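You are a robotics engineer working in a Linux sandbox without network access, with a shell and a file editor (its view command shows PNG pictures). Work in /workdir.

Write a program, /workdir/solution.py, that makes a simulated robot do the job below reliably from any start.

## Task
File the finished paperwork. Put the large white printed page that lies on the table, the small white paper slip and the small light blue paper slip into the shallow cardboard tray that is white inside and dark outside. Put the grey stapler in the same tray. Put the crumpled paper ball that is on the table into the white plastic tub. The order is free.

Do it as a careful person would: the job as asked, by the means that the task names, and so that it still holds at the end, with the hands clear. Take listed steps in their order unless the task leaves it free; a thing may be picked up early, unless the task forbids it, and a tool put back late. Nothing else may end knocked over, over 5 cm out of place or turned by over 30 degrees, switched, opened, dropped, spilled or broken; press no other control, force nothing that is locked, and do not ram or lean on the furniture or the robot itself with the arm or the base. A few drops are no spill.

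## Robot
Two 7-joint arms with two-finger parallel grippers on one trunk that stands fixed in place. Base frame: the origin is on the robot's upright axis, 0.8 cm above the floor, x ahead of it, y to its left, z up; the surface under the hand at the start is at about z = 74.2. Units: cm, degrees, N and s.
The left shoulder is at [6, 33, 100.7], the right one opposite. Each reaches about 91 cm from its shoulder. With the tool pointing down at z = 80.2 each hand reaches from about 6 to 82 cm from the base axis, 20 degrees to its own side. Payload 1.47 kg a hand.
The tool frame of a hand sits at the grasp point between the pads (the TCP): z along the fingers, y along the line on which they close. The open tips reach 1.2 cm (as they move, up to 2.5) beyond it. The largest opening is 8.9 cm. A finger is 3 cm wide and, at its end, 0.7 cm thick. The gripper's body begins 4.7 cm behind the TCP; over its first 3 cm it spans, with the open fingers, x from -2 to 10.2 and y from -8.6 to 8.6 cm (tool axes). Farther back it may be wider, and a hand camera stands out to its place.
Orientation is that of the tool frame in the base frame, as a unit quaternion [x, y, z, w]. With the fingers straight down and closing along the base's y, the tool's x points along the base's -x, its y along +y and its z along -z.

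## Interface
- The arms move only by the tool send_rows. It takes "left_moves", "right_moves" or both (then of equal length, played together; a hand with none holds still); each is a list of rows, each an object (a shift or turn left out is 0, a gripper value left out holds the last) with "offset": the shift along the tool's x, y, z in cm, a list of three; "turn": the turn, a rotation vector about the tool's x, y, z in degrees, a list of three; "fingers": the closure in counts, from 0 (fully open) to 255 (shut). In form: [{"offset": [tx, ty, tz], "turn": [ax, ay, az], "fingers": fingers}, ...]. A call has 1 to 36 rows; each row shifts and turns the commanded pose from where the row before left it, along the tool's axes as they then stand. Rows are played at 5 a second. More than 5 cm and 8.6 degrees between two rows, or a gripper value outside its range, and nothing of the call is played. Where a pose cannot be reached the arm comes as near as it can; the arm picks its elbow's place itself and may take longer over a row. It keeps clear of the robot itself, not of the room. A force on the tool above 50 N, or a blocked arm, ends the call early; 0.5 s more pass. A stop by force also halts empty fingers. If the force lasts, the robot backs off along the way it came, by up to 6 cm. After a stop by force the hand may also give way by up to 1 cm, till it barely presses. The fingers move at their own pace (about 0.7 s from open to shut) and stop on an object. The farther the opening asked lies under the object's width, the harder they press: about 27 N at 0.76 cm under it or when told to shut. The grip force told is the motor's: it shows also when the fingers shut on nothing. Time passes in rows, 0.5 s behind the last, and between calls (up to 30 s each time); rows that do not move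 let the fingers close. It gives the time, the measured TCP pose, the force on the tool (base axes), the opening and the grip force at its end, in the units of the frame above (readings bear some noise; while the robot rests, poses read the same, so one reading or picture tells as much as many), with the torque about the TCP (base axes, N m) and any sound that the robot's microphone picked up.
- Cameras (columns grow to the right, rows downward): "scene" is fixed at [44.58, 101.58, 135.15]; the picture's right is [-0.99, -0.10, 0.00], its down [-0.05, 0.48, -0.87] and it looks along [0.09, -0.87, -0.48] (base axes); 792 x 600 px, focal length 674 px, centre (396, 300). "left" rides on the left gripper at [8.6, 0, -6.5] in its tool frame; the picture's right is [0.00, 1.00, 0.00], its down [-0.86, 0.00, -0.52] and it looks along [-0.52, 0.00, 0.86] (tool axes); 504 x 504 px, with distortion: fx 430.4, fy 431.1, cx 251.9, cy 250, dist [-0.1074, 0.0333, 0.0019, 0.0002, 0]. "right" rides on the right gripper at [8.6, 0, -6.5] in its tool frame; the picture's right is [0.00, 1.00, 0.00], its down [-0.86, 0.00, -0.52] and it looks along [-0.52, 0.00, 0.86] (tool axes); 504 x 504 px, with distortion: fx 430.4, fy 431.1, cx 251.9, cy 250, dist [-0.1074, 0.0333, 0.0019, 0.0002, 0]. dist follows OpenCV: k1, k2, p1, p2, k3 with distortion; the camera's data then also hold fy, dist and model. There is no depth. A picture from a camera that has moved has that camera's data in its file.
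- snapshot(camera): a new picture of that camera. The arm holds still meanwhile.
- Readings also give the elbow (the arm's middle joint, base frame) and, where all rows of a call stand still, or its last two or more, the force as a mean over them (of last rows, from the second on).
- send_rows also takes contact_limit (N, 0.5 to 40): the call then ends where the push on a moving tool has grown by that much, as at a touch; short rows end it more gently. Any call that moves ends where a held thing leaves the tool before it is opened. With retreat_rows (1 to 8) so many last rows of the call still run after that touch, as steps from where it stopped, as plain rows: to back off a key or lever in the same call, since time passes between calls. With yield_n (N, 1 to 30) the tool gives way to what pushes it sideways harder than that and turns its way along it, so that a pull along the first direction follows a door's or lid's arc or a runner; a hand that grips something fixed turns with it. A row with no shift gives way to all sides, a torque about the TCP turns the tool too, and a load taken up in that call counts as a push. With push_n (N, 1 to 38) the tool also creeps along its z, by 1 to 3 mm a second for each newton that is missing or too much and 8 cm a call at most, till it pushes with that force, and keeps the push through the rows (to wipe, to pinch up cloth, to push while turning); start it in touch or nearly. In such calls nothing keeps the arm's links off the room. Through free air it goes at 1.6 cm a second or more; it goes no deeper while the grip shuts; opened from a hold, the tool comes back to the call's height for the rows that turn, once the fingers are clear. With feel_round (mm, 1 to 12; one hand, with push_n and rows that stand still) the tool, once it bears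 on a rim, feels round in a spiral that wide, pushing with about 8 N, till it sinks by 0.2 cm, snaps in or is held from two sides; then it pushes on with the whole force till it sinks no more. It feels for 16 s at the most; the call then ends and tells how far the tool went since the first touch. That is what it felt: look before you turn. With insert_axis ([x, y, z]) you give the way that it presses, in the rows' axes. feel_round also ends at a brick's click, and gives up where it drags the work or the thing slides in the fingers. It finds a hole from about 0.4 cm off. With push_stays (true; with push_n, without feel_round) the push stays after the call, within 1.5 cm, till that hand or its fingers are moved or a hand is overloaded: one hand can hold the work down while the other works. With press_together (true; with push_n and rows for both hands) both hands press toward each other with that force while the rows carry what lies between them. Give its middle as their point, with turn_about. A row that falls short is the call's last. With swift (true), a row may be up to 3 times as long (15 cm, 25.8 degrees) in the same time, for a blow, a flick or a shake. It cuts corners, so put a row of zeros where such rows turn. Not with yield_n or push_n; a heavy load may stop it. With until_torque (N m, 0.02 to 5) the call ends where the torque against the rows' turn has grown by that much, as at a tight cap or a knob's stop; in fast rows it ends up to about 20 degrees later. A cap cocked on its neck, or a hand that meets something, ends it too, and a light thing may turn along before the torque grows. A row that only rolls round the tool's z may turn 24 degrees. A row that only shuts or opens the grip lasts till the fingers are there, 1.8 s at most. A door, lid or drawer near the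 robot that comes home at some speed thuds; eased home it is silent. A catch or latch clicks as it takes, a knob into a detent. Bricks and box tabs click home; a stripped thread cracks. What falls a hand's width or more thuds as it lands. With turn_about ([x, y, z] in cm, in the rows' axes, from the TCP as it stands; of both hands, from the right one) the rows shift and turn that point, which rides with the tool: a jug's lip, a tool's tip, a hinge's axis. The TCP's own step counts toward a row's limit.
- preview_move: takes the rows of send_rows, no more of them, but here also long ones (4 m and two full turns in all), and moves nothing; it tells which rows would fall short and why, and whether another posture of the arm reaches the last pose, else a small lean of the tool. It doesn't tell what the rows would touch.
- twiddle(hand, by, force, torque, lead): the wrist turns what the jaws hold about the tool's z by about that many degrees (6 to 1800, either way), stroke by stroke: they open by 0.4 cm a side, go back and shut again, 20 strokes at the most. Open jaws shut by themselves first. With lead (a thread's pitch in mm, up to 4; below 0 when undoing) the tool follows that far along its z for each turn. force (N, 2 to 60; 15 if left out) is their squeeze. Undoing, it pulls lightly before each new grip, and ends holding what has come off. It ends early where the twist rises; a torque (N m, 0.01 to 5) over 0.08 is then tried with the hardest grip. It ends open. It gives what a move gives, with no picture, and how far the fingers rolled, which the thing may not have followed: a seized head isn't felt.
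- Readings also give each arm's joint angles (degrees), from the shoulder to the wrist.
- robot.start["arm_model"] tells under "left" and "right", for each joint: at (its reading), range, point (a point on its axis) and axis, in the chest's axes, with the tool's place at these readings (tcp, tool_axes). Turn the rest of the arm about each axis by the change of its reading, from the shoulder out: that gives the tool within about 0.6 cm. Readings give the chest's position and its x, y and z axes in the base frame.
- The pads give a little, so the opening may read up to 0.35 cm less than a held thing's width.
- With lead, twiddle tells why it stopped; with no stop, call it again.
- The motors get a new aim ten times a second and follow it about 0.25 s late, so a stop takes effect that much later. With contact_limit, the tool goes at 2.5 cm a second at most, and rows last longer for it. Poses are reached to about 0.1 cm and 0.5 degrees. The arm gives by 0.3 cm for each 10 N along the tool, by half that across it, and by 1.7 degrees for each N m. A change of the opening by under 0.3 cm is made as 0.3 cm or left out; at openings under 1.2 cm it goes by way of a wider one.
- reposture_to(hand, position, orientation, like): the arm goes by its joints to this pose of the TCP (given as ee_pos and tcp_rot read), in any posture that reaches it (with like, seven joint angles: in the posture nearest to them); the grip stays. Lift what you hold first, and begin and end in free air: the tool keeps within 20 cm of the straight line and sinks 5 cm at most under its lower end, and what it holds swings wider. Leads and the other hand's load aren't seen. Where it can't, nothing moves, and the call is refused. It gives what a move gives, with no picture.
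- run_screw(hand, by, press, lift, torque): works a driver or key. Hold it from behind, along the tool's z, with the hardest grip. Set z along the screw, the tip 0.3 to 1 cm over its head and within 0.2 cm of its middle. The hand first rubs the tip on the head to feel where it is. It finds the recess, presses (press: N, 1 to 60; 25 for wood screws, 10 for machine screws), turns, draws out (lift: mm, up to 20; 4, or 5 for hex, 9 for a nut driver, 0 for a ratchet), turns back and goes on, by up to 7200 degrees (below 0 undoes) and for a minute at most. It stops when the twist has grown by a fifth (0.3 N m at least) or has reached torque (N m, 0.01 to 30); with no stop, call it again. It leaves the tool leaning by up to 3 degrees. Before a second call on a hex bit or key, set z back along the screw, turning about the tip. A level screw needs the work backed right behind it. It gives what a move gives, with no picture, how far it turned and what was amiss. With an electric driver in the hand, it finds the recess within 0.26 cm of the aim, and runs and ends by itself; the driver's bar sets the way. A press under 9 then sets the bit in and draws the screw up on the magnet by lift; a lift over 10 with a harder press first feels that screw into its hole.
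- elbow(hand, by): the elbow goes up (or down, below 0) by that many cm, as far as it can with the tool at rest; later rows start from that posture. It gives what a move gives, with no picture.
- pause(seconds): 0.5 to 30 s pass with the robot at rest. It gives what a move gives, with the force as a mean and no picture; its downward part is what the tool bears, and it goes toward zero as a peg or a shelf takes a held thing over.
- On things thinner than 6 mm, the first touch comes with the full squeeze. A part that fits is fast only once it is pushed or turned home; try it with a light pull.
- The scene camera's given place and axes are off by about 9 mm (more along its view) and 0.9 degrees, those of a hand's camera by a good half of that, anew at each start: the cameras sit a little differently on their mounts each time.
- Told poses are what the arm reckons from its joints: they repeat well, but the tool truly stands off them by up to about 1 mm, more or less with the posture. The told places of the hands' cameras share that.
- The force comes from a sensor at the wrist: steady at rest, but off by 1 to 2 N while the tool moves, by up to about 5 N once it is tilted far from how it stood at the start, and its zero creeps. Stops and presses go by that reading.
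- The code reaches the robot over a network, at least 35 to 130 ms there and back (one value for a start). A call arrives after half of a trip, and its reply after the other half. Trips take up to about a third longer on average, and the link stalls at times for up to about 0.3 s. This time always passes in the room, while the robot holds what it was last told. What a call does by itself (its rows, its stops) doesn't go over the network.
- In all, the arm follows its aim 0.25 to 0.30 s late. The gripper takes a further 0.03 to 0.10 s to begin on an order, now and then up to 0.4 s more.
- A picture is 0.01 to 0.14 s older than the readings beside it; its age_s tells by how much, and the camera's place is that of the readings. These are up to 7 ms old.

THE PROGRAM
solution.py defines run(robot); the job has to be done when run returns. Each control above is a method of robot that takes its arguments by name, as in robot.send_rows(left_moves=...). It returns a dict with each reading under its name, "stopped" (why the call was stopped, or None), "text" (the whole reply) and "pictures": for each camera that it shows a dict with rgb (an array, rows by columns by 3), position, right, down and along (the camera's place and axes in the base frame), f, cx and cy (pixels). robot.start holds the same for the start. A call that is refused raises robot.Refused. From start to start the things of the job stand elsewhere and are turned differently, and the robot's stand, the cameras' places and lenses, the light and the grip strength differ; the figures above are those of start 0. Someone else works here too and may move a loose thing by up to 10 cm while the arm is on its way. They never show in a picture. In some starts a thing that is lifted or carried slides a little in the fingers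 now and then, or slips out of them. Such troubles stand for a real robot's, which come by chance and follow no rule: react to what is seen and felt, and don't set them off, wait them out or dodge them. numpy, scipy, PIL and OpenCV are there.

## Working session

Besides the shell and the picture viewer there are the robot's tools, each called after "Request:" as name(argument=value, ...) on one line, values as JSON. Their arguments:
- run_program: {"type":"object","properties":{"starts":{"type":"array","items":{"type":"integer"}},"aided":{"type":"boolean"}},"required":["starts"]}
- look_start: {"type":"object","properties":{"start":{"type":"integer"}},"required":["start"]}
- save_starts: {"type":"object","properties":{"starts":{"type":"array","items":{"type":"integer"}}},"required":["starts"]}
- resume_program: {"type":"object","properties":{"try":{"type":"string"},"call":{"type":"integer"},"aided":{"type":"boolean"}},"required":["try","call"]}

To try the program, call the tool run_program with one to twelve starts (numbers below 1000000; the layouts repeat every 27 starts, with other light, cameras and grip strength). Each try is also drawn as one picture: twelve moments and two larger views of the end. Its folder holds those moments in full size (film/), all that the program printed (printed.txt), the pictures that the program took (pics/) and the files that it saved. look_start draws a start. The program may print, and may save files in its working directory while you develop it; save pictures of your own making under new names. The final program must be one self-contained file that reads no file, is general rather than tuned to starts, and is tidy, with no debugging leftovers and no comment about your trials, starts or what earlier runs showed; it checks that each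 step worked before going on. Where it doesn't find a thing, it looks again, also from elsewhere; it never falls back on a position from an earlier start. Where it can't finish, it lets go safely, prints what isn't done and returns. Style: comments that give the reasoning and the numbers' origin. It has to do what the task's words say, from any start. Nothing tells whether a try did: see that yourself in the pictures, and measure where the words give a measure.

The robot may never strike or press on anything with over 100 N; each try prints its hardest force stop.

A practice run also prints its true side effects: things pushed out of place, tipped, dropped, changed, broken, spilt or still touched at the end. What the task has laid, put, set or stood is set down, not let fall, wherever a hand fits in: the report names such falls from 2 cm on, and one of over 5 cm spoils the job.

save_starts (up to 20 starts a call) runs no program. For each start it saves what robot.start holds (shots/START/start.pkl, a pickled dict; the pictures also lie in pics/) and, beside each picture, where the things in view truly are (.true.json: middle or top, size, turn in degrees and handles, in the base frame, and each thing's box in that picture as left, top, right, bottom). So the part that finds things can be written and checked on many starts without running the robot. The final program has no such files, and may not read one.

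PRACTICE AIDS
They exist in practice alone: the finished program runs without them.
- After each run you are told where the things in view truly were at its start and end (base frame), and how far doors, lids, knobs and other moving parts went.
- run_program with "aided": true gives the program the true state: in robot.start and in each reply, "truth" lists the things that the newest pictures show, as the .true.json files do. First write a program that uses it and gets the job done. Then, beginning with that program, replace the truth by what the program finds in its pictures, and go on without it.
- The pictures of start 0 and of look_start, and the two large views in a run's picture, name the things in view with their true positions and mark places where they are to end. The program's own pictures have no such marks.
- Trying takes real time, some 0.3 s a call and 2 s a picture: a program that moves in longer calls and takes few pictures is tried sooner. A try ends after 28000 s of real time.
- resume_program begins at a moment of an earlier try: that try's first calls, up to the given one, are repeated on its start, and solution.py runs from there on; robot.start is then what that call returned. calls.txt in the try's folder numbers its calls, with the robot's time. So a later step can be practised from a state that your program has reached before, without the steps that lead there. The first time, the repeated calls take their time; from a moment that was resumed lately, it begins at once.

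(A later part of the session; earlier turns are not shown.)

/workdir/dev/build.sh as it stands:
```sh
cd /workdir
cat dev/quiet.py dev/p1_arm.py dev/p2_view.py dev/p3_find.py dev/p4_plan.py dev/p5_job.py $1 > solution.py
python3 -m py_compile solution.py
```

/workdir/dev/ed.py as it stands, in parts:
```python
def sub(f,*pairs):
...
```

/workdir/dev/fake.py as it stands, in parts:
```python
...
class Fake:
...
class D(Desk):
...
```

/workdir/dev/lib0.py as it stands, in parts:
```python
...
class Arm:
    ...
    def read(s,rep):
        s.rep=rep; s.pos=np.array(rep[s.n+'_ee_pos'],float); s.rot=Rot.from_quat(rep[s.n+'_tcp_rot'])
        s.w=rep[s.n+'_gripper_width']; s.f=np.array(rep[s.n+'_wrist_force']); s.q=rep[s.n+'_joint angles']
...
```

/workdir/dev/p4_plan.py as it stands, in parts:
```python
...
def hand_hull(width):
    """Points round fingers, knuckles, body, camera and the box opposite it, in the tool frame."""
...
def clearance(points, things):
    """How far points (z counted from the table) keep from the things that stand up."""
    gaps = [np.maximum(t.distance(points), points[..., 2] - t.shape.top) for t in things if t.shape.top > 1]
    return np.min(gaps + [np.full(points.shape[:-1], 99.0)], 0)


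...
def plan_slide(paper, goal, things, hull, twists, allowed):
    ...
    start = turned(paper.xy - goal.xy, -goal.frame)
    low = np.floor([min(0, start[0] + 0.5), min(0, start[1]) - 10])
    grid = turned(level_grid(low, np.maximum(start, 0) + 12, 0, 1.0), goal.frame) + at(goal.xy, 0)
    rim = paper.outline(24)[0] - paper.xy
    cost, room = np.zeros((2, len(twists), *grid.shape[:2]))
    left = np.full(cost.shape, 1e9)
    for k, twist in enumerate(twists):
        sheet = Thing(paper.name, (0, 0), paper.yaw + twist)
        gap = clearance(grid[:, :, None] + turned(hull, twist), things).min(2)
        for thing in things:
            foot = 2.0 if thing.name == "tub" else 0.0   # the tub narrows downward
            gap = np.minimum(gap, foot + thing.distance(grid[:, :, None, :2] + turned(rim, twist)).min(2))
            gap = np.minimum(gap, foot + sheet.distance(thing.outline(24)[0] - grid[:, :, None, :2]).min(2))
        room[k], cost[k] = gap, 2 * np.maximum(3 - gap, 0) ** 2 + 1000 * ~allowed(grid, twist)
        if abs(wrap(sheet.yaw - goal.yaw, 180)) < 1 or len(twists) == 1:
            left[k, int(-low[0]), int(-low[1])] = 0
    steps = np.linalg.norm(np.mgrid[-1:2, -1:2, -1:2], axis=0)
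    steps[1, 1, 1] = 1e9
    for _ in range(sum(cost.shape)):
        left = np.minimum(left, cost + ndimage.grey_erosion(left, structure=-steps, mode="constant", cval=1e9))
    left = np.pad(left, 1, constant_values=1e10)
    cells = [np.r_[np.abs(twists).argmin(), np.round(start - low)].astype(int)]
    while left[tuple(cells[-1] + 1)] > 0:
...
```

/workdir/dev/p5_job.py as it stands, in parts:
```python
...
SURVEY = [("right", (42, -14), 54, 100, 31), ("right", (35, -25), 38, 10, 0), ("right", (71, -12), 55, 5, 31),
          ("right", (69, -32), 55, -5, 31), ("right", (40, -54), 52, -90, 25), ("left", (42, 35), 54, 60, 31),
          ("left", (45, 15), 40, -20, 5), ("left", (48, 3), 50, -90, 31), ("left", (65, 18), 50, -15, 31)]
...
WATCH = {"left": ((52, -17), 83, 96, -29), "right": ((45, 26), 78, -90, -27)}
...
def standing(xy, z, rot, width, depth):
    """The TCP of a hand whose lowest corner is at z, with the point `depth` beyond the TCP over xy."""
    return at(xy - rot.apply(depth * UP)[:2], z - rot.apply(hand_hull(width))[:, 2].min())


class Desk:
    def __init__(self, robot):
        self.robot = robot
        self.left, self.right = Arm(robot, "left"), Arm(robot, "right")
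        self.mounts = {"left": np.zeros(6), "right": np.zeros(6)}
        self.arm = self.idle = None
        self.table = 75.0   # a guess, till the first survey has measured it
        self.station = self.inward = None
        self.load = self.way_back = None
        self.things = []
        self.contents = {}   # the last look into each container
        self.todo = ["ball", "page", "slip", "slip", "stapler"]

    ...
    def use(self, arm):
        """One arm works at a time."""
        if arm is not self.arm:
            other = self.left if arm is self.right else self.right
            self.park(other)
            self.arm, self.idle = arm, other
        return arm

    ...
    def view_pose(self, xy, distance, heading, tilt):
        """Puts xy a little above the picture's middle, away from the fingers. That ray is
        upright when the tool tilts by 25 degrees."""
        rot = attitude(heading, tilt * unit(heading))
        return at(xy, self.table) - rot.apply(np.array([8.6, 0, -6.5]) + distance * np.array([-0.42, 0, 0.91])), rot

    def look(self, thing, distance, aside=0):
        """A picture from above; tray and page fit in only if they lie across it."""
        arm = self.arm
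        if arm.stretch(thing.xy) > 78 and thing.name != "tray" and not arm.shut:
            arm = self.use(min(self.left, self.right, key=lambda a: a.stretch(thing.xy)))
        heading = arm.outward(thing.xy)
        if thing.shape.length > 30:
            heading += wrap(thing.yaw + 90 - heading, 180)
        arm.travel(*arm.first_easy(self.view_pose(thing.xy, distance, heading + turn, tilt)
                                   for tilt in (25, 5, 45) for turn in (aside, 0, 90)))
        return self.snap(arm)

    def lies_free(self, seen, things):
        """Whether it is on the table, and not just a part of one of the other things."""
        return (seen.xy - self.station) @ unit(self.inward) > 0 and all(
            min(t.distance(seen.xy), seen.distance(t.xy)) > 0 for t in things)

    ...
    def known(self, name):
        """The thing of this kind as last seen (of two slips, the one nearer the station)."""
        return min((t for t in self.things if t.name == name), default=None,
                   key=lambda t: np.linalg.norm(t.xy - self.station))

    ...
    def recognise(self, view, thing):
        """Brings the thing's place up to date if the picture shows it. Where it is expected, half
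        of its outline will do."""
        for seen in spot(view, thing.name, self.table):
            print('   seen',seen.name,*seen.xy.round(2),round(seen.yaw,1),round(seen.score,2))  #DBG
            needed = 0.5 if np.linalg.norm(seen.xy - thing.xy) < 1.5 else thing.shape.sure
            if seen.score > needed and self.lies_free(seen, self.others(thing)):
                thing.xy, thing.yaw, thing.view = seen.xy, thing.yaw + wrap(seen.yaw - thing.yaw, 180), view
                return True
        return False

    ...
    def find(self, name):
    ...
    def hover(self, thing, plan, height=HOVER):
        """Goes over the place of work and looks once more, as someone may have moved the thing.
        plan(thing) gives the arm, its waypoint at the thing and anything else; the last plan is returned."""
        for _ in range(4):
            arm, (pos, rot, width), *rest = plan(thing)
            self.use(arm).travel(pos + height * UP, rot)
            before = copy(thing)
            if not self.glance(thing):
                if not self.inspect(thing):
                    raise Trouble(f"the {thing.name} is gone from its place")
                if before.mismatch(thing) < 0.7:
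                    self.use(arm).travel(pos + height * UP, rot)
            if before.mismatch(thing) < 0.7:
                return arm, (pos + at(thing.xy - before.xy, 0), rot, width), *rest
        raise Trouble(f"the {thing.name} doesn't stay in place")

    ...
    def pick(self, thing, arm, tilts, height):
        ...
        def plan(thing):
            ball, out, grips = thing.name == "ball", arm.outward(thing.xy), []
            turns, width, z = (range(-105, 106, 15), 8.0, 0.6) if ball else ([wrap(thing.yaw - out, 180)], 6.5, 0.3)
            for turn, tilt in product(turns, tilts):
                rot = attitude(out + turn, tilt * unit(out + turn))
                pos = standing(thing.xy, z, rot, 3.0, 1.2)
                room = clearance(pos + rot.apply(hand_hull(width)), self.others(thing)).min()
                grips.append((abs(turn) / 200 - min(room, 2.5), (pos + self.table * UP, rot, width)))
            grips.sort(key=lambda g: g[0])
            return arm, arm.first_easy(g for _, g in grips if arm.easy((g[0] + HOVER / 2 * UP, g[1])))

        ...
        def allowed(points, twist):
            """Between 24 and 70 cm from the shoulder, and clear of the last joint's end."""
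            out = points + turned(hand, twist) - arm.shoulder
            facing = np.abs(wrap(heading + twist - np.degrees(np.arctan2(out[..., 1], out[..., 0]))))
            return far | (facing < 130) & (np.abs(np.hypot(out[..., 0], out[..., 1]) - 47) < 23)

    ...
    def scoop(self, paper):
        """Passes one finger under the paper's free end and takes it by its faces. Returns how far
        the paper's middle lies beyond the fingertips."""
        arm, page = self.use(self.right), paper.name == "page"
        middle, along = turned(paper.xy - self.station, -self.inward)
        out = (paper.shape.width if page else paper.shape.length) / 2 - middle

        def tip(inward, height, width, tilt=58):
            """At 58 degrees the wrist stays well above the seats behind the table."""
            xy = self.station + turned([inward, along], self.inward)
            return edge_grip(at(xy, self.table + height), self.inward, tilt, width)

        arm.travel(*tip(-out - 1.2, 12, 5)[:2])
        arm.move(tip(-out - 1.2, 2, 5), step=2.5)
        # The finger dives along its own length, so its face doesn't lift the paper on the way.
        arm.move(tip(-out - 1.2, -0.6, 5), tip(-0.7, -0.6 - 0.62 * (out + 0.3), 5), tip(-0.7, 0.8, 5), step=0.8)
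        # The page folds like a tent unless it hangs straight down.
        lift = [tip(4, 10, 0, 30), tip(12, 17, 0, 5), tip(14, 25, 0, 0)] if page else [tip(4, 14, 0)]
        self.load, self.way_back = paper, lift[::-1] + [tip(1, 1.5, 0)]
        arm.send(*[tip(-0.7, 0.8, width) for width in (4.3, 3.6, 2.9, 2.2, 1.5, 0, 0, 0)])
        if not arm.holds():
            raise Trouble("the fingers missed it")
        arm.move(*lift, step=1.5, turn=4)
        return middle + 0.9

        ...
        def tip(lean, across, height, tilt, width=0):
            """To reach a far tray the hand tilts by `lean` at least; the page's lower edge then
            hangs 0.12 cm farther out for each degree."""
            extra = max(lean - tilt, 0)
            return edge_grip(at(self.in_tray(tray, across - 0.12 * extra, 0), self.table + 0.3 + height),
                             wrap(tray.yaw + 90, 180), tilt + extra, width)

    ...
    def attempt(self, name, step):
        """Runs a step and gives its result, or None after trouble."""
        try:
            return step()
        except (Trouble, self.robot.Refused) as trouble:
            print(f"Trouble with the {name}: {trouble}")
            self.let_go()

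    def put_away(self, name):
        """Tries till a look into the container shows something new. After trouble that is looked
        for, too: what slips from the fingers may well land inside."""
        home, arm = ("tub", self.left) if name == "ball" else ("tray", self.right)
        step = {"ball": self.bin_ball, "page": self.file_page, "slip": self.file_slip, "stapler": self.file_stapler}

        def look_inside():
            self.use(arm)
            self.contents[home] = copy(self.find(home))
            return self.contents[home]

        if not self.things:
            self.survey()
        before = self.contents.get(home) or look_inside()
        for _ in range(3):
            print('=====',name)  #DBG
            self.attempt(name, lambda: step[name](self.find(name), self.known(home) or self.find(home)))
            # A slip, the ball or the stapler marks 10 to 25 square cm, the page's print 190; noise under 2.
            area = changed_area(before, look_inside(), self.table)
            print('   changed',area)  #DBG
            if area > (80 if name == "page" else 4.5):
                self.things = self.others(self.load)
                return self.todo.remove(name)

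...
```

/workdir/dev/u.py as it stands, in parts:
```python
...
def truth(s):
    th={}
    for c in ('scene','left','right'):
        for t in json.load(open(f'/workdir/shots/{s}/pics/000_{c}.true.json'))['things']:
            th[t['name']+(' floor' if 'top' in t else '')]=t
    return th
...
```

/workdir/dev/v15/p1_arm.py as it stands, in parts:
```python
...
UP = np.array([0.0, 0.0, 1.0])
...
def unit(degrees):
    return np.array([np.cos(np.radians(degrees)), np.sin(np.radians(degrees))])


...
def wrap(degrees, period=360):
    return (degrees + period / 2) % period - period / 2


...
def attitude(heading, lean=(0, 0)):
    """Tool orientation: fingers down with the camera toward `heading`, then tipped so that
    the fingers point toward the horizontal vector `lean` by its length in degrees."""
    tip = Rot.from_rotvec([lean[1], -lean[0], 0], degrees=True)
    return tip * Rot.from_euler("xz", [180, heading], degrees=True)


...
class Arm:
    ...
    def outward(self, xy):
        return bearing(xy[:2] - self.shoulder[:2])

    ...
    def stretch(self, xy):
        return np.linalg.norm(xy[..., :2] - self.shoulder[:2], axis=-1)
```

```bash
cd /workdir && cat dev/p2_view.py dev/p3_find.py
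```

```text
# --------------------------------------------------------------------------- pictures

class View:
    """A picture of a hand camera. `mount` is that camera's correction (shift in cm and turn in
    degrees, in its own axes); all its pictures share the array, so one calibration serves all."""

    def __init__(self, picture, mount):
        self.picture, self.mount = picture, mount
        self.rgb = np.asarray(picture["rgb"], np.float32)
        # In the logarithm, an edge is as strong in shadow as in light.
        self.light = np.log(self.rgb.mean(2) + 10)
        self.lens = np.array([[picture["f"], 0, picture["cx"]], [0, picture["fy"], picture["cy"]], [0, 0, 1]])
        self.dist = np.array(picture["dist"], float)
        self.clear = np.zeros(self.light.shape, np.float32)
        # The outline leaves out the lower corners, which the open fingers hide.
        free = [(2, 2), (501, 2), (501, 325), (400, 315), (375, 345), (385, 501), (119, 501), (129, 345),
                (104, 315), (2, 325)]
        cv2.fillPoly(self.clear, [np.array(free)], 1)

    def pose(self):
        axes = np.column_stack([self.picture[k] for k in ("right", "down", "along")])
        return (self.picture["position"] + axes @ self.mount[:3],
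                axes @ cv2.Rodrigues(np.radians(self.mount[3:]))[0])

    def project(self, points):
        origin, axes = self.pose()
        p = (points - origin) @ axes
        x, y = (p[..., i] / np.maximum(p[..., 2], 0.01) for i in (0, 1))
        k1, k2, p1, p2, k3 = self.dist
        r = np.minimum(x * x + y * y, 1.5)
        gain = 1 + r * (k1 + r * (k2 + r * k3)) + 2 * np.clip(p1 * y + p2 * x, -0.1, 0.1)
        return np.stack([x * gain + p2 * r, y * gain + p1 * r], -1) @ self.lens[:2, :2] + self.lens[:2, 2]

    def ground(self, pixels, z):
        """Where the rays of these pixels meet the level z."""
        origin, axes = self.pose()
        flat = cv2.undistortPoints(pixels.reshape(-1, 1, 2), self.lens, self.dist)[:, 0]
        rays = flat @ axes[:, :2].T + axes[:, 2]
        return (origin + rays * (z - origin[2]) / rays[:, 2:])[:, :2]

    def sample(self, points, *layers):
        """The layers' values at a 2D array of points."""
        pixels = np.clip(self.project(points), -9, 999).astype(np.float32)
        return [cv2.remap(layer, pixels, None, cv2.INTER_LINEAR, borderMode=cv2.BORDER_REPLICATE)
                for layer in layers]


def level_grid(low, high, z, cell):
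    x, y = np.meshgrid(np.arange(low[0], high[0], cell), np.arange(low[1], high[1], cell), indexing="ij")
    return np.stack([x, y, np.full_like(x, z)], -1)


# The part of the table that the hands can reach.
DESK = np.array([[15.0, -95.0], [98.0, 62.0]])


def calibrate(views, mounts, z):
    """Corrects the mounts so that print and wood grain lie at the same place in all pictures.
    Returns the table's height, of which z is a guess."""
    cell, half, play = 0.14, 14, 20
    grid = level_grid(*DESK, z, cell)
    maps = []
    for view in views:
        light, clear = view.sample(grid, view.light, view.clear)
        grain = cv2.GaussianBlur(light, (0, 0), 1.0) - cv2.GaussianBlur(light, (0, 0), 4.0)
        maps.append((view, grain, cv2.erode(np.uint8(clear), np.ones((2 * half + 9,) * 2), borderValue=0)))
    pairs = []
    for (a, grain_a, clear_a), (b, grain_b, clear_b) in combinations(maps, 2):
        corners = cv2.goodFeaturesToTrack(grain_a, 60, 0.002, 22, mask=clear_a & clear_b, blockSize=9)
        padded, found = np.pad(grain_b, half + play), []
        for j, i in [] if corners is None else corners[:, 0].astype(int):
            size = 2 * (half + play) + 1
            fit = cv2.matchTemplate(padded[i:i + size, j:j + size],
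                                    grain_a[i - half:i + half + 1, j - half:j + half + 1], cv2.TM_CCOEFF_NORMED)
            u, v = np.unravel_index(fit.argmax(), fit.shape)
            near = np.argwhere(fit > fit.max() - 0.08)
            if fit.max() > 0.7 and np.abs(near - (u, v)).max() < 5 and 0 < min(u, v) and max(u, v) < 2 * play:
                peak = (u + summit(fit[u - 1:u + 2, v]), v + summit(fit[u, v - 1:v + 2]))
                found.append((grid[i, j], grid[i, j] + at(np.subtract(peak, play) * cell, 0)))
        if len(found) > 3:
            found = np.array(found)
            pairs.append((a, a.project(found[:, 0]), b, b.project(found[:, 1])))

    def error(v, tolerance):
        for k, mount in enumerate(mounts):
            mount[:] = v[6 * k:6 * k + 6]
        gaps = np.vstack([a.ground(pa, v[-1]) - b.ground(pb, v[-1]) for a, pa, b, pb in pairs] + [np.zeros(2)])
        # Saturated, so that matches on things above the table don't count. The mounts are
        # known to about 0.5 cm and 0.5 degrees.
        gaps /= np.hypot(tolerance, np.linalg.norm(gaps, axis=1, keepdims=True))
        return np.r_[gaps.ravel(), v[:-1] / 0.5, (v[-1] - z) / 2]

    v = np.r_[np.concatenate(mounts), z]
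    for tolerance in (1.0, 0.4, 0.15, 0.08):
        v = least_squares(error, v, args=(tolerance,), max_nfev=15).x
    error(v, 1.0)
    calibrate.dbg = (len(pairs), np.linalg.norm(np.vstack([a.ground(pa, v[-1]) - b.ground(pb, v[-1]) for a, pa, b, pb in pairs]),axis=1))  #DBG
    return v[-1]


def summit(three):
    """The peak of a parabola through three values, counted from the middle one."""
    a, b, c = three
    return 0.5 * (a - c) / np.minimum(a - 2 * b + c, -1e-6)


# --------------------------------------------------------------------------- finding things

# The things are lighter than the table. Seen from above, each outline is a rounded rectangle:
# length, width, corner radius, its height over the table, that of the thing's top, and how far
# the real outline may stray (cm); then the range of log(blue / red) of its face. Sizes were measured in
# rectified pictures; the ranges allow for the bluish light and the cameras' colour casts, and
# keep out the yellow pad and the ink pad, which are as large as a slip. Last comes the share of
# the outline that has to show: a small one is more easily matched by chance (a pen, a screw head).
Shape = namedtuple("Shape", "length width corner height top rough blue sure")
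SHAPES = {
    "tray": Shape(41.0, 25.0, 0, 4.6, 4.9, 0.55, (0.0, 0.8), 0.52),
    "tub": Shape(27.0, 17.0, 3.8, 10.0, 10.0, 0.25, (-0.15, 0.6), 0.55),
    "page": Shape(35.6, 21.6, 0, 0.05, 0.3, 0.3, (0.0, 0.7), 0.55),
    "slip": Shape(10.5, 7.4, 0, 0.05, 0.1, 0.2, (-0.12, 0.9), 0.62),
    "stapler": Shape(11.1, 2.6, 0, 4.5, 5.4, 0.3, (0.05, 0.7), 0.76),
    "ball": Shape(4.7, 4.7, 2.35, 2.1, 4.6, 0.55, (-0.05, 0.6), 0.68),
}


class Thing:
    """A thing at a place; yaw is the direction of its long side, view the picture that showed it."""

    def __init__(self, name, xy, yaw, score=0.0, view=None):
        self.name, self.shape, self.large = name, SHAPES[name], SHAPES[name].length > 20
        self.xy, self.yaw, self.score, self.view = np.array(xy, float), float(yaw), score, view

    def outline(self, count):
        """Evenly spaced points of the outline, and their outward normals."""
        s = self.shape
        normals = unit(np.arange(4)[:, None] * 90 + np.linspace(0, 90, 10)).reshape(2, -1).T
        corners = np.repeat([[1, 1], [-1, 1], [-1, -1], [1, -1]], 10, 0)
        ring = np.hstack([corners * (np.array([s.length, s.width]) / 2 - s.corner) + s.corner * normals, normals])
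        ring = np.vstack([ring, ring[0]])
        run = np.r_[0, np.cumsum(np.linalg.norm(np.diff(ring[:, :2], axis=0), axis=1))]
        ring = np.column_stack([np.interp((np.arange(count) + 0.5) * run[-1] / count, run, c) for c in ring.T])
        return self.xy + turned(ring[:, :2], self.yaw), turned(ring[:, 2:], self.yaw)

    def distance(self, points):
        """How far points lie outside the outline, seen from above (below 0 inside)."""
        s = self.shape
        q = np.abs(turned(points[..., :2] - self.xy, -self.yaw)) - (s.length / 2, s.width / 2) + s.corner
        return np.linalg.norm(np.maximum(q, 0), axis=-1) + np.minimum(q.max(-1), 0) - s.corner

    def mismatch(self, other):
        """The widest gap between the two outlines."""
        return np.abs(self.distance(other.outline(16)[0])).max()

    def face(self, z, inset):
        """A grid of points over the thing."""
        half = np.array([self.shape.length, self.shape.width]) / 2 - inset
        return turned(level_grid(-half, half, z, 0.12), self.yaw) + at(self.xy, 0)


def guesses(view, name, table):
    """Rough places of a thing: where many of its outline's points lie on edges that face their way."""
    shape, cell = SHAPES[name], 0.3
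    z = table + shape.height
    desk = level_grid(DESK[0] - 5, DESK[1], z, 2.0)
    seen = desk[view.sample(desk, view.clear)[0] > 0.5]
    if len(seen) < 20:
        return []
    grid = level_grid(seen.min(0) - 1, seen.max(0) + 1, z, cell)
    light, clear = view.sample(grid, cv2.GaussianBlur(view.light, (0, 0), 1.2), view.clear)
    slope = np.array(np.gradient(cv2.GaussianBlur(light, (0, 0), 0.7)))
    slope /= np.hypot(np.hypot(*slope), 0.06)
    radius = np.hypot(shape.length, shape.width) / 2
    pad = int(radius / cell) + 2
    # What is out of sight counts for a little, so that half-seen things are guessed too.
    edges = [np.pad(np.where(clear > 0.5, np.maximum(-np.tensordot(unit(a), slope, 1), 0) ** 4, 0.25),
                    pad, constant_values=0.25).astype(np.float32) for a in range(0, 360, 15)]
    best, yaws = np.zeros(light.shape), np.zeros(light.shape)
    for yaw in [0] if shape.length == shape.width else np.arange(0, 180, 36 / radius):
        points, normals = Thing(name, (0, 0), yaw).outline(40)
        score = sum(edges[round(bearing(n) / 15) % 24][i:i + light.shape[0], j:j + light.shape[1]]
                    for (i, j), n in zip(np.round(points / cell).astype(int) + pad, normals)) / 40
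        yaws[score > best] = yaw
        best = np.maximum(best, score)
    peaks = np.argwhere((best == ndimage.maximum_filter(best, 9)) & (best > 0.33))
    peaks = sorted(map(tuple, peaks), key=lambda p: -best[p])[:8]
    return [Thing(name, grid[p][:2], yaws[p]) for p in peaks]


def trace(view, thing, table):
    """Fits a guess to the edges near it. Its score is the share of the outline that is
    confirmed by a step from light to dark."""
    shape, across = thing.shape, np.linspace(-0.9, 0.9, 37)
    for reach in (0.7, 0.4, 0.3):
        points, normals = thing.outline(96)
        probes = points[:, None] + across[:, None] * normals[:, None]
        probes = np.dstack([probes, np.full(probes.shape[:2], table + shape.height)])
        light, clear = view.sample(probes, view.light, view.clear)
        fall = -ndimage.gaussian_filter1d(light, 1.5, axis=1, order=1)
        k = np.clip((fall * np.exp(-(across / (reach + shape.rough)) ** 2)).argmax(1), 6, 30)
        rows = np.arange(len(k))
        offset = across[k] + 0.05 * np.clip(summit([fall[rows, k + d] for d in (-1, 0, 1)]), -1, 1)
        # The darkest spot outside counts: against the table's sheen, the tray shows just a dark line.
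        step = (np.mean([light[rows, k - d] for d in range(3, 7)], 0)
                - np.min([light[rows, k + d] for d in range(1, 7)], 0))
        weight = np.clip((step - 0.1) / 0.35, 0, 1) * (clear[rows, k] > 0.5)
        moves = np.column_stack([normals, np.sum(turned(points - thing.xy, 90) * normals, 1) * np.pi / 180])
        fix = np.zeros(3)
        for _ in range(5):
            w = weight / (1 + (2 * (offset - moves @ fix) / shape.rough) ** 2)
            fix = np.linalg.solve(moves.T * w @ moves + 1e-3 * np.eye(3), moves.T * w @ offset)
        # The four sides count alike, or any light bar would pass for the stapler.
        sides = np.array([round((bearing(n) - thing.yaw) / 90) % 4 for n in normals])
        score = np.mean(ndimage.mean(weight * (np.abs(offset - moves @ fix) < shape.rough), sides, range(4)))
        thing = Thing(thing.name, thing.xy + fix[:2], thing.yaw + fix[2], score, view)
    return thing


def spot(view, name, table):
    """All that looks like this kind of thing in one picture, the likeliest first."""
    found = []
    for thing in sorted((trace(view, g, table) for g in guesses(view, name, table)), key=lambda t: -t.score):
        if thing.score < 0.4 or any(other.distance(thing.xy) < 0 for other in found):
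            continue
        rgb, clear = view.sample(thing.face(table + thing.shape.height, 0.7), view.rgb, view.clear)
        if clear.mean() > 0.3:
            red, _, blue = np.median(rgb[clear > 0.5], 0) + 1
            low, high = thing.shape.blue
            if np.percentile(rgb[clear > 0.5, 1], 90) > 55 and low < np.log(blue / red) < high:
                found.append(thing)
    return found


def changed_area(before, after, table):
    """How many square cm of a container's floor differ between two looks. Only thin dark marks
    count (print, creases, outlines), as the broad shadows of the arms come and go."""
    def marks(box):
        box = Thing(box.name, box.xy, after.yaw + wrap(box.yaw - after.yaw, 180), view=box.view)
        light, = box.view.sample(box.face(table + 0.4, 2.8), box.view.light)
        return cv2.morphologyEx(cv2.GaussianBlur(light, (0, 0), 0.8), cv2.MORPH_BLACKHAT, np.ones((11, 11)))

    # A mark may be 0.4 cm off, and 40 % stronger with the picture's sharpness.
    a, b, play = marks(before), marks(after), np.ones((7, 7))
    return np.sum(np.maximum(a - 1.4 * cv2.dilate(b, play), b - 1.4 * cv2.dilate(a, play)) > 0.04) * 0.12 ** 2


def floor_offset(tray, table):
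    """From the middle of the tray's rim to that of its floor. One corner is torn open and shows as a
    dark notch; the two walls there sag outward, which shifts the rim by (0.9, 0.3) cm toward it."""
    def notch(sign, view=tray.view):
        probes = level_grid((-0.25, -0.25), (0.3, 0.3), table + tray.shape.height, 0.1)
        (corner, clear), (wall, _) = (view.sample(probes + at(tray.xy + sign * turned(p, tray.yaw), 0),
                                                  view.light, view.clear) for p in ((20.1, -12.0), (19.3, -11.0)))
        return (wall.mean() - corner.mean()) * clear.min()

    return -np.clip((notch(1) - notch(-1)) / 0.25, -1, 1) * turned((0.9, -0.3), tray.yaw)


def table_edge(views, table, y):
    """The table's near edge, as its point at this y and the direction that leads onto the table:
    the longest straight line where the red of the wood begins (floor and seats are blue or black)."""
    cell = 0.15
    grid = level_grid((5, y - 40), (50, y + 60), table, cell)
    rise, count = np.zeros((2, *grid.shape[:2]))
    for view in views:
        red, clear = view.sample(grid, np.log(view.rgb[..., 0] + 10), view.clear)
        rise += clear * np.tanh(ndimage.gaussian_filter(red, (1, 2), order=(1, 0)) / 0.12)
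        count += clear
    rise = np.float32(rise / np.maximum(count, 1))
    slopes = np.arange(-0.3, 0.3, 0.002)
    sums = np.array([cv2.warpAffine(rise, np.array([[1, 0, 0], [-m, 1, m * 40 / cell]]), rise.shape[::-1]).sum(1)
                     for m in slopes])
    m, i = np.unravel_index(sums[:, 1:-1].argmax(), sums[:, 1:-1].shape)
    table_edge.dbg = sums.max()*cell, np.sort(np.where(np.abs(np.arange(sums.shape[1])-i)>8,sums.max(0),0))[-1]*cell  #DBG
    if sums.max() * cell < 40:
        raise Trouble("the table's edge was not found")
    return np.array([5 + (i + 1 + summit(sums[m, i:i + 3])) * cell, y]), bearing((1, -slopes[m]))
```

```bash
cd /workdir && cat dev/fake.py dev/x_drop.py dev/ed.py dev/sum.sh dev/log.sh dev/pick.py; ls; ls runs 2>/dev/null | tail -20
```

```text
# a crude stand-in for the robot: ideal motion, pictures drawn from a start's truth
import sys,time; sys.path.insert(0,'/workdir/dev')
import u,builtins
src=open('/workdir/solution.py').read(); exec(src[src.index('from collections'):])
class Fake:
    class Refused(Exception): pass
    def __init__(s,n):
        s.start=u.start(n); s.r={k:v for k,v in s.start.items() if k!='pictures'}; s.calls=0; s.rows=0
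    def send_rows(s,left_moves=None,right_moves=None,**o):
        side='left' if left_moves else 'right'; p=np.array(s.r[side+'_ee_pos']); r=Rot.from_quat(s.r[side+'_tcp_rot']); s.calls+=1
        for row in left_moves or right_moves:
            assert np.linalg.norm(row['offset'])<=5 and np.linalg.norm(row['turn'])<=8.6
            p=p+r.apply(row['offset']); r=r*Rot.from_rotvec(row['turn'],degrees=True); s.rows+=1
            if 'fingers' in row: s.r[side+'_gripper_width']=max(8.9*(1-row['fingers']/255),0) or 3
        s.r[side+'_ee_pos']=p; s.r[side+'_tcp_rot']=r.as_quat()
        a=getattr(s.desk,side); j=a.posture(p,r)
        if (j is None or j[5]<3 or j[3]<36) and np.linalg.norm(heading_and_lean(r)[1])<57: builtins.print('   HARD',side,sys._getframe(3).f_code.co_name,sys._getframe(3).f_lineno,p.round(),np.hstack(heading_and_lean(r)).round(),j if j is None else j.round())
        return s.r
    def reposture_to(s,**k): s.r[k['hand']+'_joint angles']=k['like']; return s.r
def floor_offset(t,z): return np.zeros(2)
def changed_area(*a): return 999
class D(Desk):
    def snap(s,a): return None
    def glance(s,t): return True
    def recognise(s,v,t): t.view=None; return True
    def survey(s):
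        for side,*aim in SURVEY: s.use(getattr(s,side)).travel(*s.view_pose(*aim))
        T=u.truth(s.n%27); tr=T['cardboard tray floor']; t=T['first printed page']; c=np.array(t['own_corners']); yaw=bearing(c[0]-c[1]+c[3]-c[2]); P=np.array(t['centre'][:2])
        O=P-13.8*unit(yaw); s.inward=yaw; s.station=O+unit(yaw+90)*(-57-O[1]); s.table=t['centre'][2]
        f=lambda n:T[n]['centre'][:2]
        s.things=[Thing('tray',np.array(tr['top'][:2])+turned([-.4,-.85],tr['yaw']),tr['yaw']+90),Thing('tub',f('white tub'),T['white tub']['yaw']),Thing('page',P,yaw+90),Thing('slip',P+turned([3.7,26.1],yaw),yaw),Thing('slip',f('loose order slip'),yaw+91),Thing('ball',f('paper ball'),0),Thing('stapler',P+turned([11.1,-25.9],yaw),yaw)]
        if s.seed>26:
            g=np.random.default_rng(s.seed); Q=g.uniform([32,-42],[50,-8]); dy=g.uniform(-9,9)-yaw
            for t in s.things: t.xy=Q+turned(t.xy-P,dy); t.yaw+=dy
            s.inward=yaw=yaw+dy; O=Q-13.8*unit(yaw); s.station=O+unit(yaw+90)*(-57-O[1]); s.info=(Q.round(),round(yaw))
if __name__=='__main__':
  if len(sys.argv)>2: print=lambda *a: str(a[0])[:3] in('Tro','Not') and builtins.print(*a)
  else: print=lambda *a: a[0]!='  ' and builtins.print(*a)
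  for n in map(int,sys.argv[1:]):
    r=Fake(n%27); d=r.desk=D(r); d.n=d.seed=n; d.info=''; t=time.time()
    try: d.work()
    except Trouble as e: builtins.print('TROUBLE',e,d.todo)
    builtins.print(n,r.calls,r.rows,round(time.time()-t),*d.info)

_Desk=Desk
def run(robot):
    import zlib
    d=_Desk(robot); g=np.random.default_rng(zlib.crc32(robot.start['pictures']['scene']['rgb'].tobytes())+SEED)
    plan={}; send=Arm.send
    def bad(arm,*way,step=4.0,turn=8.0,**o):
        if arm.holds() and way[0][0] is not None and d.load.name in DROP:
            key=(d.load.name,len(d.todo))
            if key not in plan: plan[key]=g.uniform(*DROP[d.load.name])
            f=plan[key]; plan[key]-=1
            if 0<=f<1:
                rows,goal=arm.rows(way,step,turn); rows=rows[:max(1,min(int(f*len(rows)),30))]
                z={"offset":[0,0,0]}
                arm.note(robot.send_rows(**{arm.side+'_moves':rows+[dict(z,fingers=30 if arm.width>1 else 215)]*5}))
                arm.note(robot.send_rows(**{arm.side+'_moves':[dict(z,fingers=255)]*3}))
                print('Trouble DROP',key,round(f,2),arm.pos.round(1),arm.width)
                return 'left the tool',arm.pos-goal
        return send(arm,*way,step=step,turn=turn,**o)
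    Arm.send=bad
    d.work()
SEED=0
DROP={'ball':(.5,2),'page':(.3,2),'slip':(.3,2),'stapler':(1,2)}
def sub(f,*pairs):
    f='/workdir/dev/'+f
    s=open(f).read()
    for a,b in pairs:
        if isinstance(a,tuple):
            i=s.index(a[0]); j=s.index(a[1],i) if a[1] else len(s); s=s[:i]+b+s[j:]
        else:
            assert s.count(a)==1,(a,s.count(a)); s=s.replace(a,b)
    open(f,'w').write(s)
cd /workdir; for d in runs/$1*; do echo "## $d"; grep -nE "Trouble|changed|put away|stopped${2:+|$2}" $d/dbg.txt | sed -E 's/ +/ /g; s/(\.[0-9])[0-9]{3,}/\1/; s/\[.*stopped in row/ stop/; s/changed by as much.*/touch/' | cut -c1-110 | tr '\n' '|'; echo; done
# usage: log.sh run from to
sed -n "$2,$3p" /workdir/runs/$1/dbg.txt | sed -E 's/\. / /g; s/\.\]/]/g; s/ +/ /g; s/\[ /[/g; s/left /L /; s/right /R /; s/\[[^]]*\] ([^[]*)$/ \1/' | cut -c1-${4:-170}
# pictures of a run taken between two robot times
import sys,glob
d='/workdir/runs/'+sys.argv[1]
t=[float(l.split()[1]) for l in open(d+'/calls.txt') if 'snapshot' in l]
f=[x for x in sorted(glob.glob(d+'/pics/*.png')) if '/000_' not in x]
print(*[x for x,s in zip(f,t) if float(sys.argv[2])<=s<=float(sys.argv[3])])
__pycache__
dev
pics
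runs
shots
solution.py
start0
014_start201
014_start202
014_start203
014_start204
014_start205
014_start206
015_start200
015_start202
015_start207
015_start208
015_start209
015_start210
015_start211
015_start212
016_start213
016_start214
016_start215
016_start216
016_start217
016_start218
```

View /workdir/start0/pics/000_scene.png

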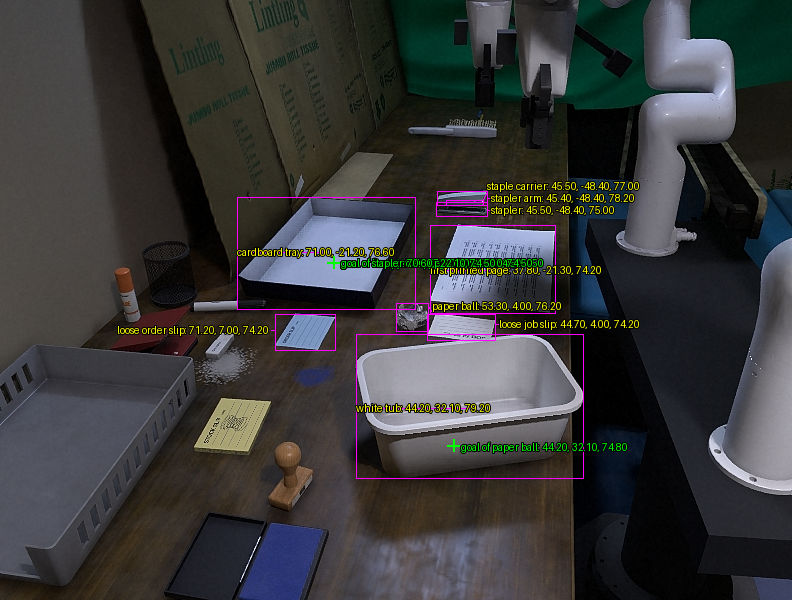

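```bash
cd /workdir/dev && cat > /tmp/a.py <<'E'
import sys; sys.argv=sys.argv[:1]
exec(open('/workdir/dev/fake.py').read().split("if __name__")[0])
print=lambda *a: None
r=Fake(0); d=r.desk=D(r); d.table=74.2
for s in WATCH:
    p,rot=d.view_pose(*WATCH[s]); builtins.print(s,p.round(),(p+rot.apply([0,0,-25])).round(),(p+rot.apply([10,0,-6])).round())
for s,*a in SURVEY:
    p,rot=d.view_pose(*a); builtins.print('survey',s,p.round(),(p+rot.apply([0,0,-25])).round(),(p+rot.apply([10,0,-6])).round())
for n in ['paper ball','white tub','cardboard tray floor','loose order slip','first printed page']:
    P=np.array([u.truth(k)[n]['centre'] for k in range(27)]); builtins.print(n,P.min(0).round(),P.max(0).round())
P=np.array([u.truth(k)['paper ball']['centre'] for k in range(27)]); builtins.print(np.sort(d.left.stretch(P)).round())
E
python3 /tmp/a.py
```

```text
left [ 46.  39. 122.] [ 45.  51. 144.] [ 45.  51. 122.]
right [ 45. -25. 121.] [ 45. -36. 143.] [ 45. -36. 121.]
survey right [ 44. -24. 118.] [ 46. -36. 139.] [ 43. -18. 128.]
survey right [ 42. -24. 102.] [ 42. -24. 127.] [ 52. -22. 108.]
survey right [ 61. -13. 119.] [ 48. -14. 140.] [ 66. -12. 129.]
survey right [ 59. -31. 119.] [ 46. -30. 140.] [ 64. -32. 129.]
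survey right [ 40. -49. 117.] [ 40. -38. 139.] [ 40. -55. 126.]
survey left [ 37.  26. 118.] [ 31.  15. 139.] [ 40.  31. 128.]
survey left [ 50.  13. 105.] [ 48.  14. 130.] [ 59.  10. 112.]
survey left [ 48.  12. 114.] [ 48.  25. 135.] [ 48.   7. 124.]
survey left [ 56.  20. 114.] [ 43.  24. 135.] [ 61.  19. 124.]
paper ball [32. -0. 76.] [71. 31. 78.]
white tub [31.  8. 79.] [55. 44. 81.]Traceback (most recent call last):
  File "/tmp/a.py", line 10, in <module>
    P=np.array([u.truth(k)[n]['centre'] for k in range(27)]); builtins.print(n,P.min(0).round(),P.max(0).round())
                ~~~~~~~~~~~~~^^^^^^^^^^
KeyError: 'centre'
```

```bash
cd /workdir/dev && cat > /tmp/e.py <<'E'
from ed import sub
sub('p5_job.py',
(('''        arm = self.arm
        if arm.stretch(thing.xy) > 78''','''        heading = arm.outward(thing.xy)
        if thing.shape'''),'''        arm = self.arm if self.arm.shut else self.use(self.arm_for(thing))
'''),
('''    def look(self, thing, distance, aside=0):''','''    def arm_for(self, thing):
        """Each arm looks after its own half of the desk, and so keeps clear of the parked one."""
        if thing.name in ("ball", "tub"):
            return self.left
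        if thing.name == "tray" or self.right.stretch(thing.xy) < 78:
            return self.right
        return min(self.left, self.right, key=lambda arm: arm.stretch(thing.xy))

    def look(self, thing, distance, aside=0):'''),
('''        of its outline will do."""
        for seen''','''        of its outline will do. What was last carried may have been lost anywhere, and rules out no place."""
        others = [t for t in self.others(thing) if t is not self.load]
        for seen'''),
('self.lies_free(seen, self.others(thing)):','self.lies_free(seen, others):'),
(('''            ball, out, grips = thing.name''','''            grips.sort('''),'''            out, grips = arm.outward(thing.xy), []
            if thing.name == "ball":
                turns, widths, z, enough = range(-105, 106, 15), (8.0,), 0.6, 2.5
            else:
                turns, widths, z, enough = [wrap(thing.yaw - out, 180)], (6.5, 4.8), 0.3, 0.8
            for turn, tilt, width in product(turns, tilts, widths):
                rot = attitude(out + turn, tilt * unit(out + turn))
                pos = standing(thing.xy, z, rot, 3.0, 1.2)
                room = clearance(pos + rot.apply(hand_hull(width)), self.others(thing)).min()
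                grips.append((abs(turn) / 200 - min(room, enough), (pos + self.table * UP, rot, width)))
'''),
('tip(14, 25, 0, 0)]','tip(17, 25.5, 0, 0)]'),
('''        home, arm = ("tub", self.left) if name == "ball" else ("tray", self.right)
''','''        home = "tub" if name == "ball" else "tray"
'''),
('''            self.use(arm)
            self.contents''','''            self.contents'''),
('''            self.attempt(name, lambda: step[name](self.find(name), self.known(home) or self.find(home)))
''','''            thing = self.find(name)
            self.attempt(name, lambda: step[name](thing, self.known(home)))
'''),
)
sub('p4_plan.py',
('''        gap = clearance(grid''','''        gap = hand = clearance(grid'''),
('''        room[k], cost[k] = gap, 2 * np.maximum(3 - gap, 0) ** 2 + 1000 * ~allowed(grid, twist)
''','''        room[k] = np.minimum(hand, np.maximum(gap, -1.5))   # paper that brushes a thing does little harm
        cost[k] = 2 * np.maximum(3 - gap, 0) ** 2 + 1000 * ~allowed(grid, twist)
'''))
E
python3 - <<'E'
import sys; sys.path.insert(0,'.'); exec(open('/tmp/e.py').read())
E
grep -n "stapler" /workdir/runs/015_start200/dbg.txt | head; grep -n "=====" /workdir/runs/015_start200/dbg.txt; sh log.sh 015_start200 $(grep -n "===== stapler" /workdir/runs/015_start200/dbg.txt | cut -d: -f1) 999
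```

```text
20:survey page [ 47.9 -13.8] 91 1.00; tray [80.8 -9.1] 91 0.97; slip [77.  18.9] 92 1.00; tub [54.7 30.4] 1 0.92; stapler [ 59.2 -39.5] 3 0.98; slip [51.2 12.3] 179 0.92; ball [58.4 11.6] 0 0.84;
47:   seen stapler 59.11 -39.41 1.5 0.97
82:   seen stapler 59.12 -39.41 1.5 0.97
127:   seen stapler 59.12 -39.43 1.6 0.97
154:   seen stapler 59.11 -39.41 1.5 0.97
269:===== stapler
271:   seen stapler 59.12 -39.43 1.5 0.95
273:   seen stapler 58.79 -39.43 2.1 0.75
23:===== ball
43:===== page
78:===== slip
121:===== slip
148:===== slip
269:===== stapler
===== stapler
 R 454.0 [54.09 -38.75 94.81] [-6 25 -3] 8.89 [0 -1.2 -0.3] [-0 -10 -6 141 -2 24 1]  
 seen stapler 59.12 -39.43 1.5 0.95
 R 455.3 [59.15 -39.45 90.35] [1 7 0] 8.89 [0.5 -0.5 0.1] [-0 12 -7 115 4 47 -11]  
 seen stapler 58.79 -39.43 2.1 0.75
 R 456.7 [58.58 -39.46 83.73] [1 7 0] 6.47 [0.1 -0.6 0.2] [-1 17 -7 120 5 36 -12]  
 R 459.9 [58.63 -39.43 77.27] [1 7 0] 6.47 [0.2 -0.7 0.4] [-2 25 -5 121 7 27 -14]  
 R 461.3 [58.62 -39.44 77.28] [1 7 0] 3.25 [0.1 -1.2 0.2] [-2 25 -5 121 7 27 -14]  
 R 463.1 [58.66 -39.38 84.77] [1 7 0] 3.25 [0 -0.7 -1.6] [-1 16 -7 120 4 38 -12]  
 R 465.9 [77.65 -23.03 85.1 ] [1 6 -0] 3.25 [0.1 -0.6 -1 ] [10 56 -4 54 2 64 6]  
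 watch tray 0.73 0.5 -0.1 0.31
 R 470.3 [77.51 -23.05 77.76] [1 7 0] 3.25 [0 -0.8 -0.6] [10 60 -4 58 2 56 6]  
 R 471.7 [77.46 -23.1 77.73] [1 7 -0] 7.49 [0.2 -0.6 0.3] [10 60 -4 58 2 55 6]  
 R 474.1 [73.51 -23.59 90.26] [1 7 -0] 7.49 [0.1 -1 0.1] [11 41 -4 71 2 62 6]  
 R 476.3 [61.35 -9.48 112.55] [1 45 1] 8.89 [-0.3 -2.4 0.3] [32 -3 -5 112 -33 34 48]  
 seen tray 80.76 -9.06 91.1 0.97
 changed 19.296
 R 480.5 [44.92 -24.76 120.94] [-90 0 27] 8.89 [1.3 -0.3 1.2] [20 -14 -20 95 22 97 94]  
All is put away.
```

```bash
cd /workdir/dev && sh sum.sh 015; sh log.sh 015_start200 121 165 200
```

```text
## runs/015_start200
39: changed 19.296|77: changed 207.5|120: changed 20.3|141:Trouble with the slip: the right hand fell short by 3.4 cm|147: changed 0.072|268: changed 24.6|285: changed 19.296|287:All is put away.|
## runs/015_start202
37: left 78.6  stop 33 (left hand): the force on the tool touch|42: changed 22.248|80: changed 175.2|123: changed 17.6|179: changed 19.6|196: changed 15.6|198:All is put away.|
## runs/015_start207
39: left 85.6  stop 33 (left hand): the force on the tool touch|44: changed 21.2|83: changed 180.9|127: changed 17.9|183: changed 21.8|202: changed 17.0|204:All is put away.|
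## runs/015_start208
39: changed 23.7|77: changed 190.944|122: changed 16.704|179: changed 21.672|197: changed 16.9|199:All is put away.|
## runs/015_start209
34: left 73.1  stop 33 (left hand): the force on the tool touch|39: changed 23.9|77: changed 175.176|120: changed 16.7|179: changed 21.3|196: changed 16.488|198:All is put away.|
## runs/015_start210
39: changed 21.2|76: changed 206.1|121: changed 18.1|178: changed 27.5|195: changed 17.9|197:All is put away.|
## runs/015_start211
39: changed 21.7|77: changed 203.5|122: changed 17.4|177: changed 26.8|190: right 373.4  stop 19 (right hand): the force on the tool touch|195: changed 18.3|197:All is put away.|
## runs/015_start212
39: changed 20.3|76: changed 183.3|120: changed 16.704|175: changed 18.6|192: changed 16.1|194:All is put away.|
===== slip
 R 248.9 [45.03 -24.73 120.75] [-90 -0 27] 8.89 [1.4 0.2 0.7] [13 -13 -15 95 24 98 92]  
 L 252.7 [71.93 19.71 94.96] [-11 24 -5] 8.89 [0.2 -0.3 0.5] [-2 25 16 97 -11 34 7]  
 seen slip 77.04 19.04 92.4 1.0
 L 256.6 [46.04 39.29 121.86] [96 3 -29] 8.89 [-0.3 -0.7 -0.4] [-26 -4 -1 84 29 109 77]  
 R 260.0 [53.98 -38.73 94.84] [-7 25 -3] 8.89 [-0.1 -1 -0.1] [13 -11 -20 141 -8 25 6]  
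 seen stapler 59.12 -39.43 1.6 0.97
 way L -11 10 [[77.0, 19.0, 0.0, 2.3], [71.1, 17.2, 0.0, 0.4], [65.1, 15.4, 0.0, -0.4], [59.2, 9.6, 0.0, 3.5]]  -0.6
 way R 36 45 [[77.0, 19.0, 0.0, -0.0]]  -0.0
 way L -11 10 [[77.0, 19.0, 0.0, 2.3], [71.1, 17.2, 0.0, 0.4], [65.1, 15.4, 0.0, -0.4], [59.2, 9.6, 0.0, 3.5]]  -0.6
 way R 36 45 [[77.0, 19.0, 0.0, -0.0]]  -0.0
 way L -11 10 [[77.0, 19.0, 0.0, 2.3], [71.1, 17.2, 0.0, 0.4], [65.1, 15.4, 0.0, -0.4], [59.2, 9.6, 0.0, 3.5]]  -0.6
 way R 36 45 [[77.0, 19.0, 0.0, -0.0]]  -0.0
 R 266.0 [75.66 18.03 90.26] [36 36 27] 8.89 [0.2 -1.6 0.5] [38 66 -4 46 6 23 -3]  
 seen slip 77.16 18.95 92.3 1.0
 R 268.6 [75.75 17.84 80.28] [36 36 26] 3.04 [0.5 -1.2 0.9] [37 78 -3 41 5 17 -3]  
 R 271.1 [75.8 17.94 77.52] [36 36 26] 3.04 [0.5 -1.4 1.1] [37 84 -3 33 5 18 -2]  
 R 272.7 [75.94 18.06 77.24] [36 36 26] 3.04 [0.7 -1.4 1 ] [37 88 -3 27 5 21 -2]  
 sink 0.07985543739516743
 R 273.5 [75.95 18.07 77.2 ] [36 36 26] 3.04 [0.7 -1.1 0.7] [37 88 -3 26 5 21 -2]  
Trouble with the slip: the R hand fell short by 3.4 cm
 R 275.2 [73.05 16.06 80.82] [36 36 26] 3.04 [0.5 -1.4 0.9] [38 65 -2 64 6 7 -4]  
 R 277.0 [73.05 16.02 90.21] [36 36 26] 3.04 [0.3 -1.2 0.5] [38 55 -2 66 5 15 -4]  
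 R 280.4 [61.23 -9.35 112.63] [1 45 1] 8.89 [-0.7 -1.9 0 ] [75 -4 -46 112 -39 36 51]  
 R 282.9 [61.24 -9.52 112.55] [1 45 1] 8.89 [-0.5 -2 -0.1] [28 -3 -2 112 -34 34 48]  
 seen tray 80.76 -9.11 91.1 0.98
 changed 0.072
===== slip
 R 286.9 [45 -24.68 120.91] [-90 -0 27] 8.89 [1.3 0.3 0.3] [17 -13 -18 95 23 98 93]  
 L 291.6 [72.16 20 94.75] [-11 24 -5] 8.89 [0.3 -0.2 -0.2] [-1 25 14 97 -10 34 6]  
 seen slip 77.02 18.97 92.6 1.0
 L 296.2 [46.03 39.09 121.79] [96 3 -29] 8.89 [-0.2 -0.3 -0.3] [-24 -4 -2 84 29 109 77]  
 R 299.6 [54.05 -38.77 94.93] [-7 25 -3] 8.89 [0 -0.7 -0.1] [17 -11 -24 141 -10 25 7]  
 seen stapler 59.11 -39.41 1.5 0.97
 way L -11 10 [[77.0, 19.0, 0.0, 2.3], [71.1, 17.2, 0.0, 0.4], [65.1, 15.4, 0.0, -0.4], [59.2, 9.6, 0.0, 3.5]]  -0.6
 way R 36 44 [[77.0, 19.0, 0.0, 0.0]]  0.0
 way L -11 10 [[77.0, 19.0, 0.0, 2.3], [71.1, 17.2, 0.0, 0.4], [65.1, 15.4, 0.0, -0.4], [59.2, 9.6, 0.0, 3.5]]  -0.6
 way R 36 44 [[77.0, 19.0, 0.0, 0.0]]  0.0
 way L -11 10 [[77.0, 19.0, 0.0, 2.3], [71.1, 17.2, 0.0, 0.4], [65.1, 15.4, 0.0, -0.4], [59.2, 9.6, 0.0, 3.5]]  -0.6
 way R 36 44 [[77.0, 19.0, 0.0, 0.0]]  0.0
 R 305.8 [75.54 17.93 90.2 ] [36 36 27] 8.89 [0.6 -1.5 1 ] [39 65 -5 47 8 23 -4]  
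 seen slip 77.12 18.9 92.6 1.0
 R 307.7 [75.65 17.82 80.12] [36 36 26] 3.01 [0.5 -0.9 1.2] [38 77 -5 42 8 17 -4]  
 R 309.2 [75.75 17.87 77.63] [36 36 26] 3.01 [0.6 -1.6 1.1] [38 83 -5 36 8 17 -3]  
 R 310.8 [75.94 17.96 77.4 ] [36 36 26] 3.01 [0.5 -1.5 1 ] [38 86 -5 30 8 19 -3]  
```

```bash
cd /workdir && ls runs | tr '\n' ' '; d=$(ls -d runs/*129); ls $d; cat $d/printed.txt | head; grep -n "Trouble\|=====" $d/dbg.txt; n=$(grep -n "===== stapler" $d/dbg.txt | head -1 | cut -d: -f1); sh dev/log.sh $(basename $d) $n $((n+22)) 260
```

```text
003_start0 004_start19 005_start23 006_start14 007_start22 008_start27 008_start30 008_start34 008_start47 009_start12 009_start13 009_start21 009_start23 009_start26 009_start35 009_start44 009_start5 009_start52 009_start64 009_start69 009_start7 010_start23 010_start6 010_start8 011_start6 012_start6 013_start104 013_start116 013_start118 013_start121 013_start123 013_start129 014_start129 014_start200 014_start201 014_start202 014_start203 014_start204 014_start205 014_start206 015_start200 015_start202 015_start207 015_start208 015_start209 015_start210 015_start211 015_start212 016_start213 016_start214 016_start215 016_start216 016_start217 016_start218 runs/013_start129:
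calls.txt
dbg.txt
film
film.png
pics
printed.txt
solution.py

runs/014_start129:
calls.txt
dbg.txt
film
film.png
pics
printed.txt
solution.py
runs/014_start129/dbg.txt:25:===== ball
runs/014_start129/dbg.txt:45:===== page
runs/014_start129/dbg.txt:79:===== slip
runs/014_start129/dbg.txt:124:===== slip
runs/014_start129/dbg.txt:181:===== stapler
runs/014_start129/dbg.txt:191:Trouble with the stapler: it slipped out of the fingers
runs/014_start129/dbg.txt:198:===== staplercat: runs/013_start129: Is a directory
grep: runs/013_start129: Is a directory
grep: runs/013_start129: Is a directory
bash: runs/014_start129: value too great for base (error token is "014_start129")
```

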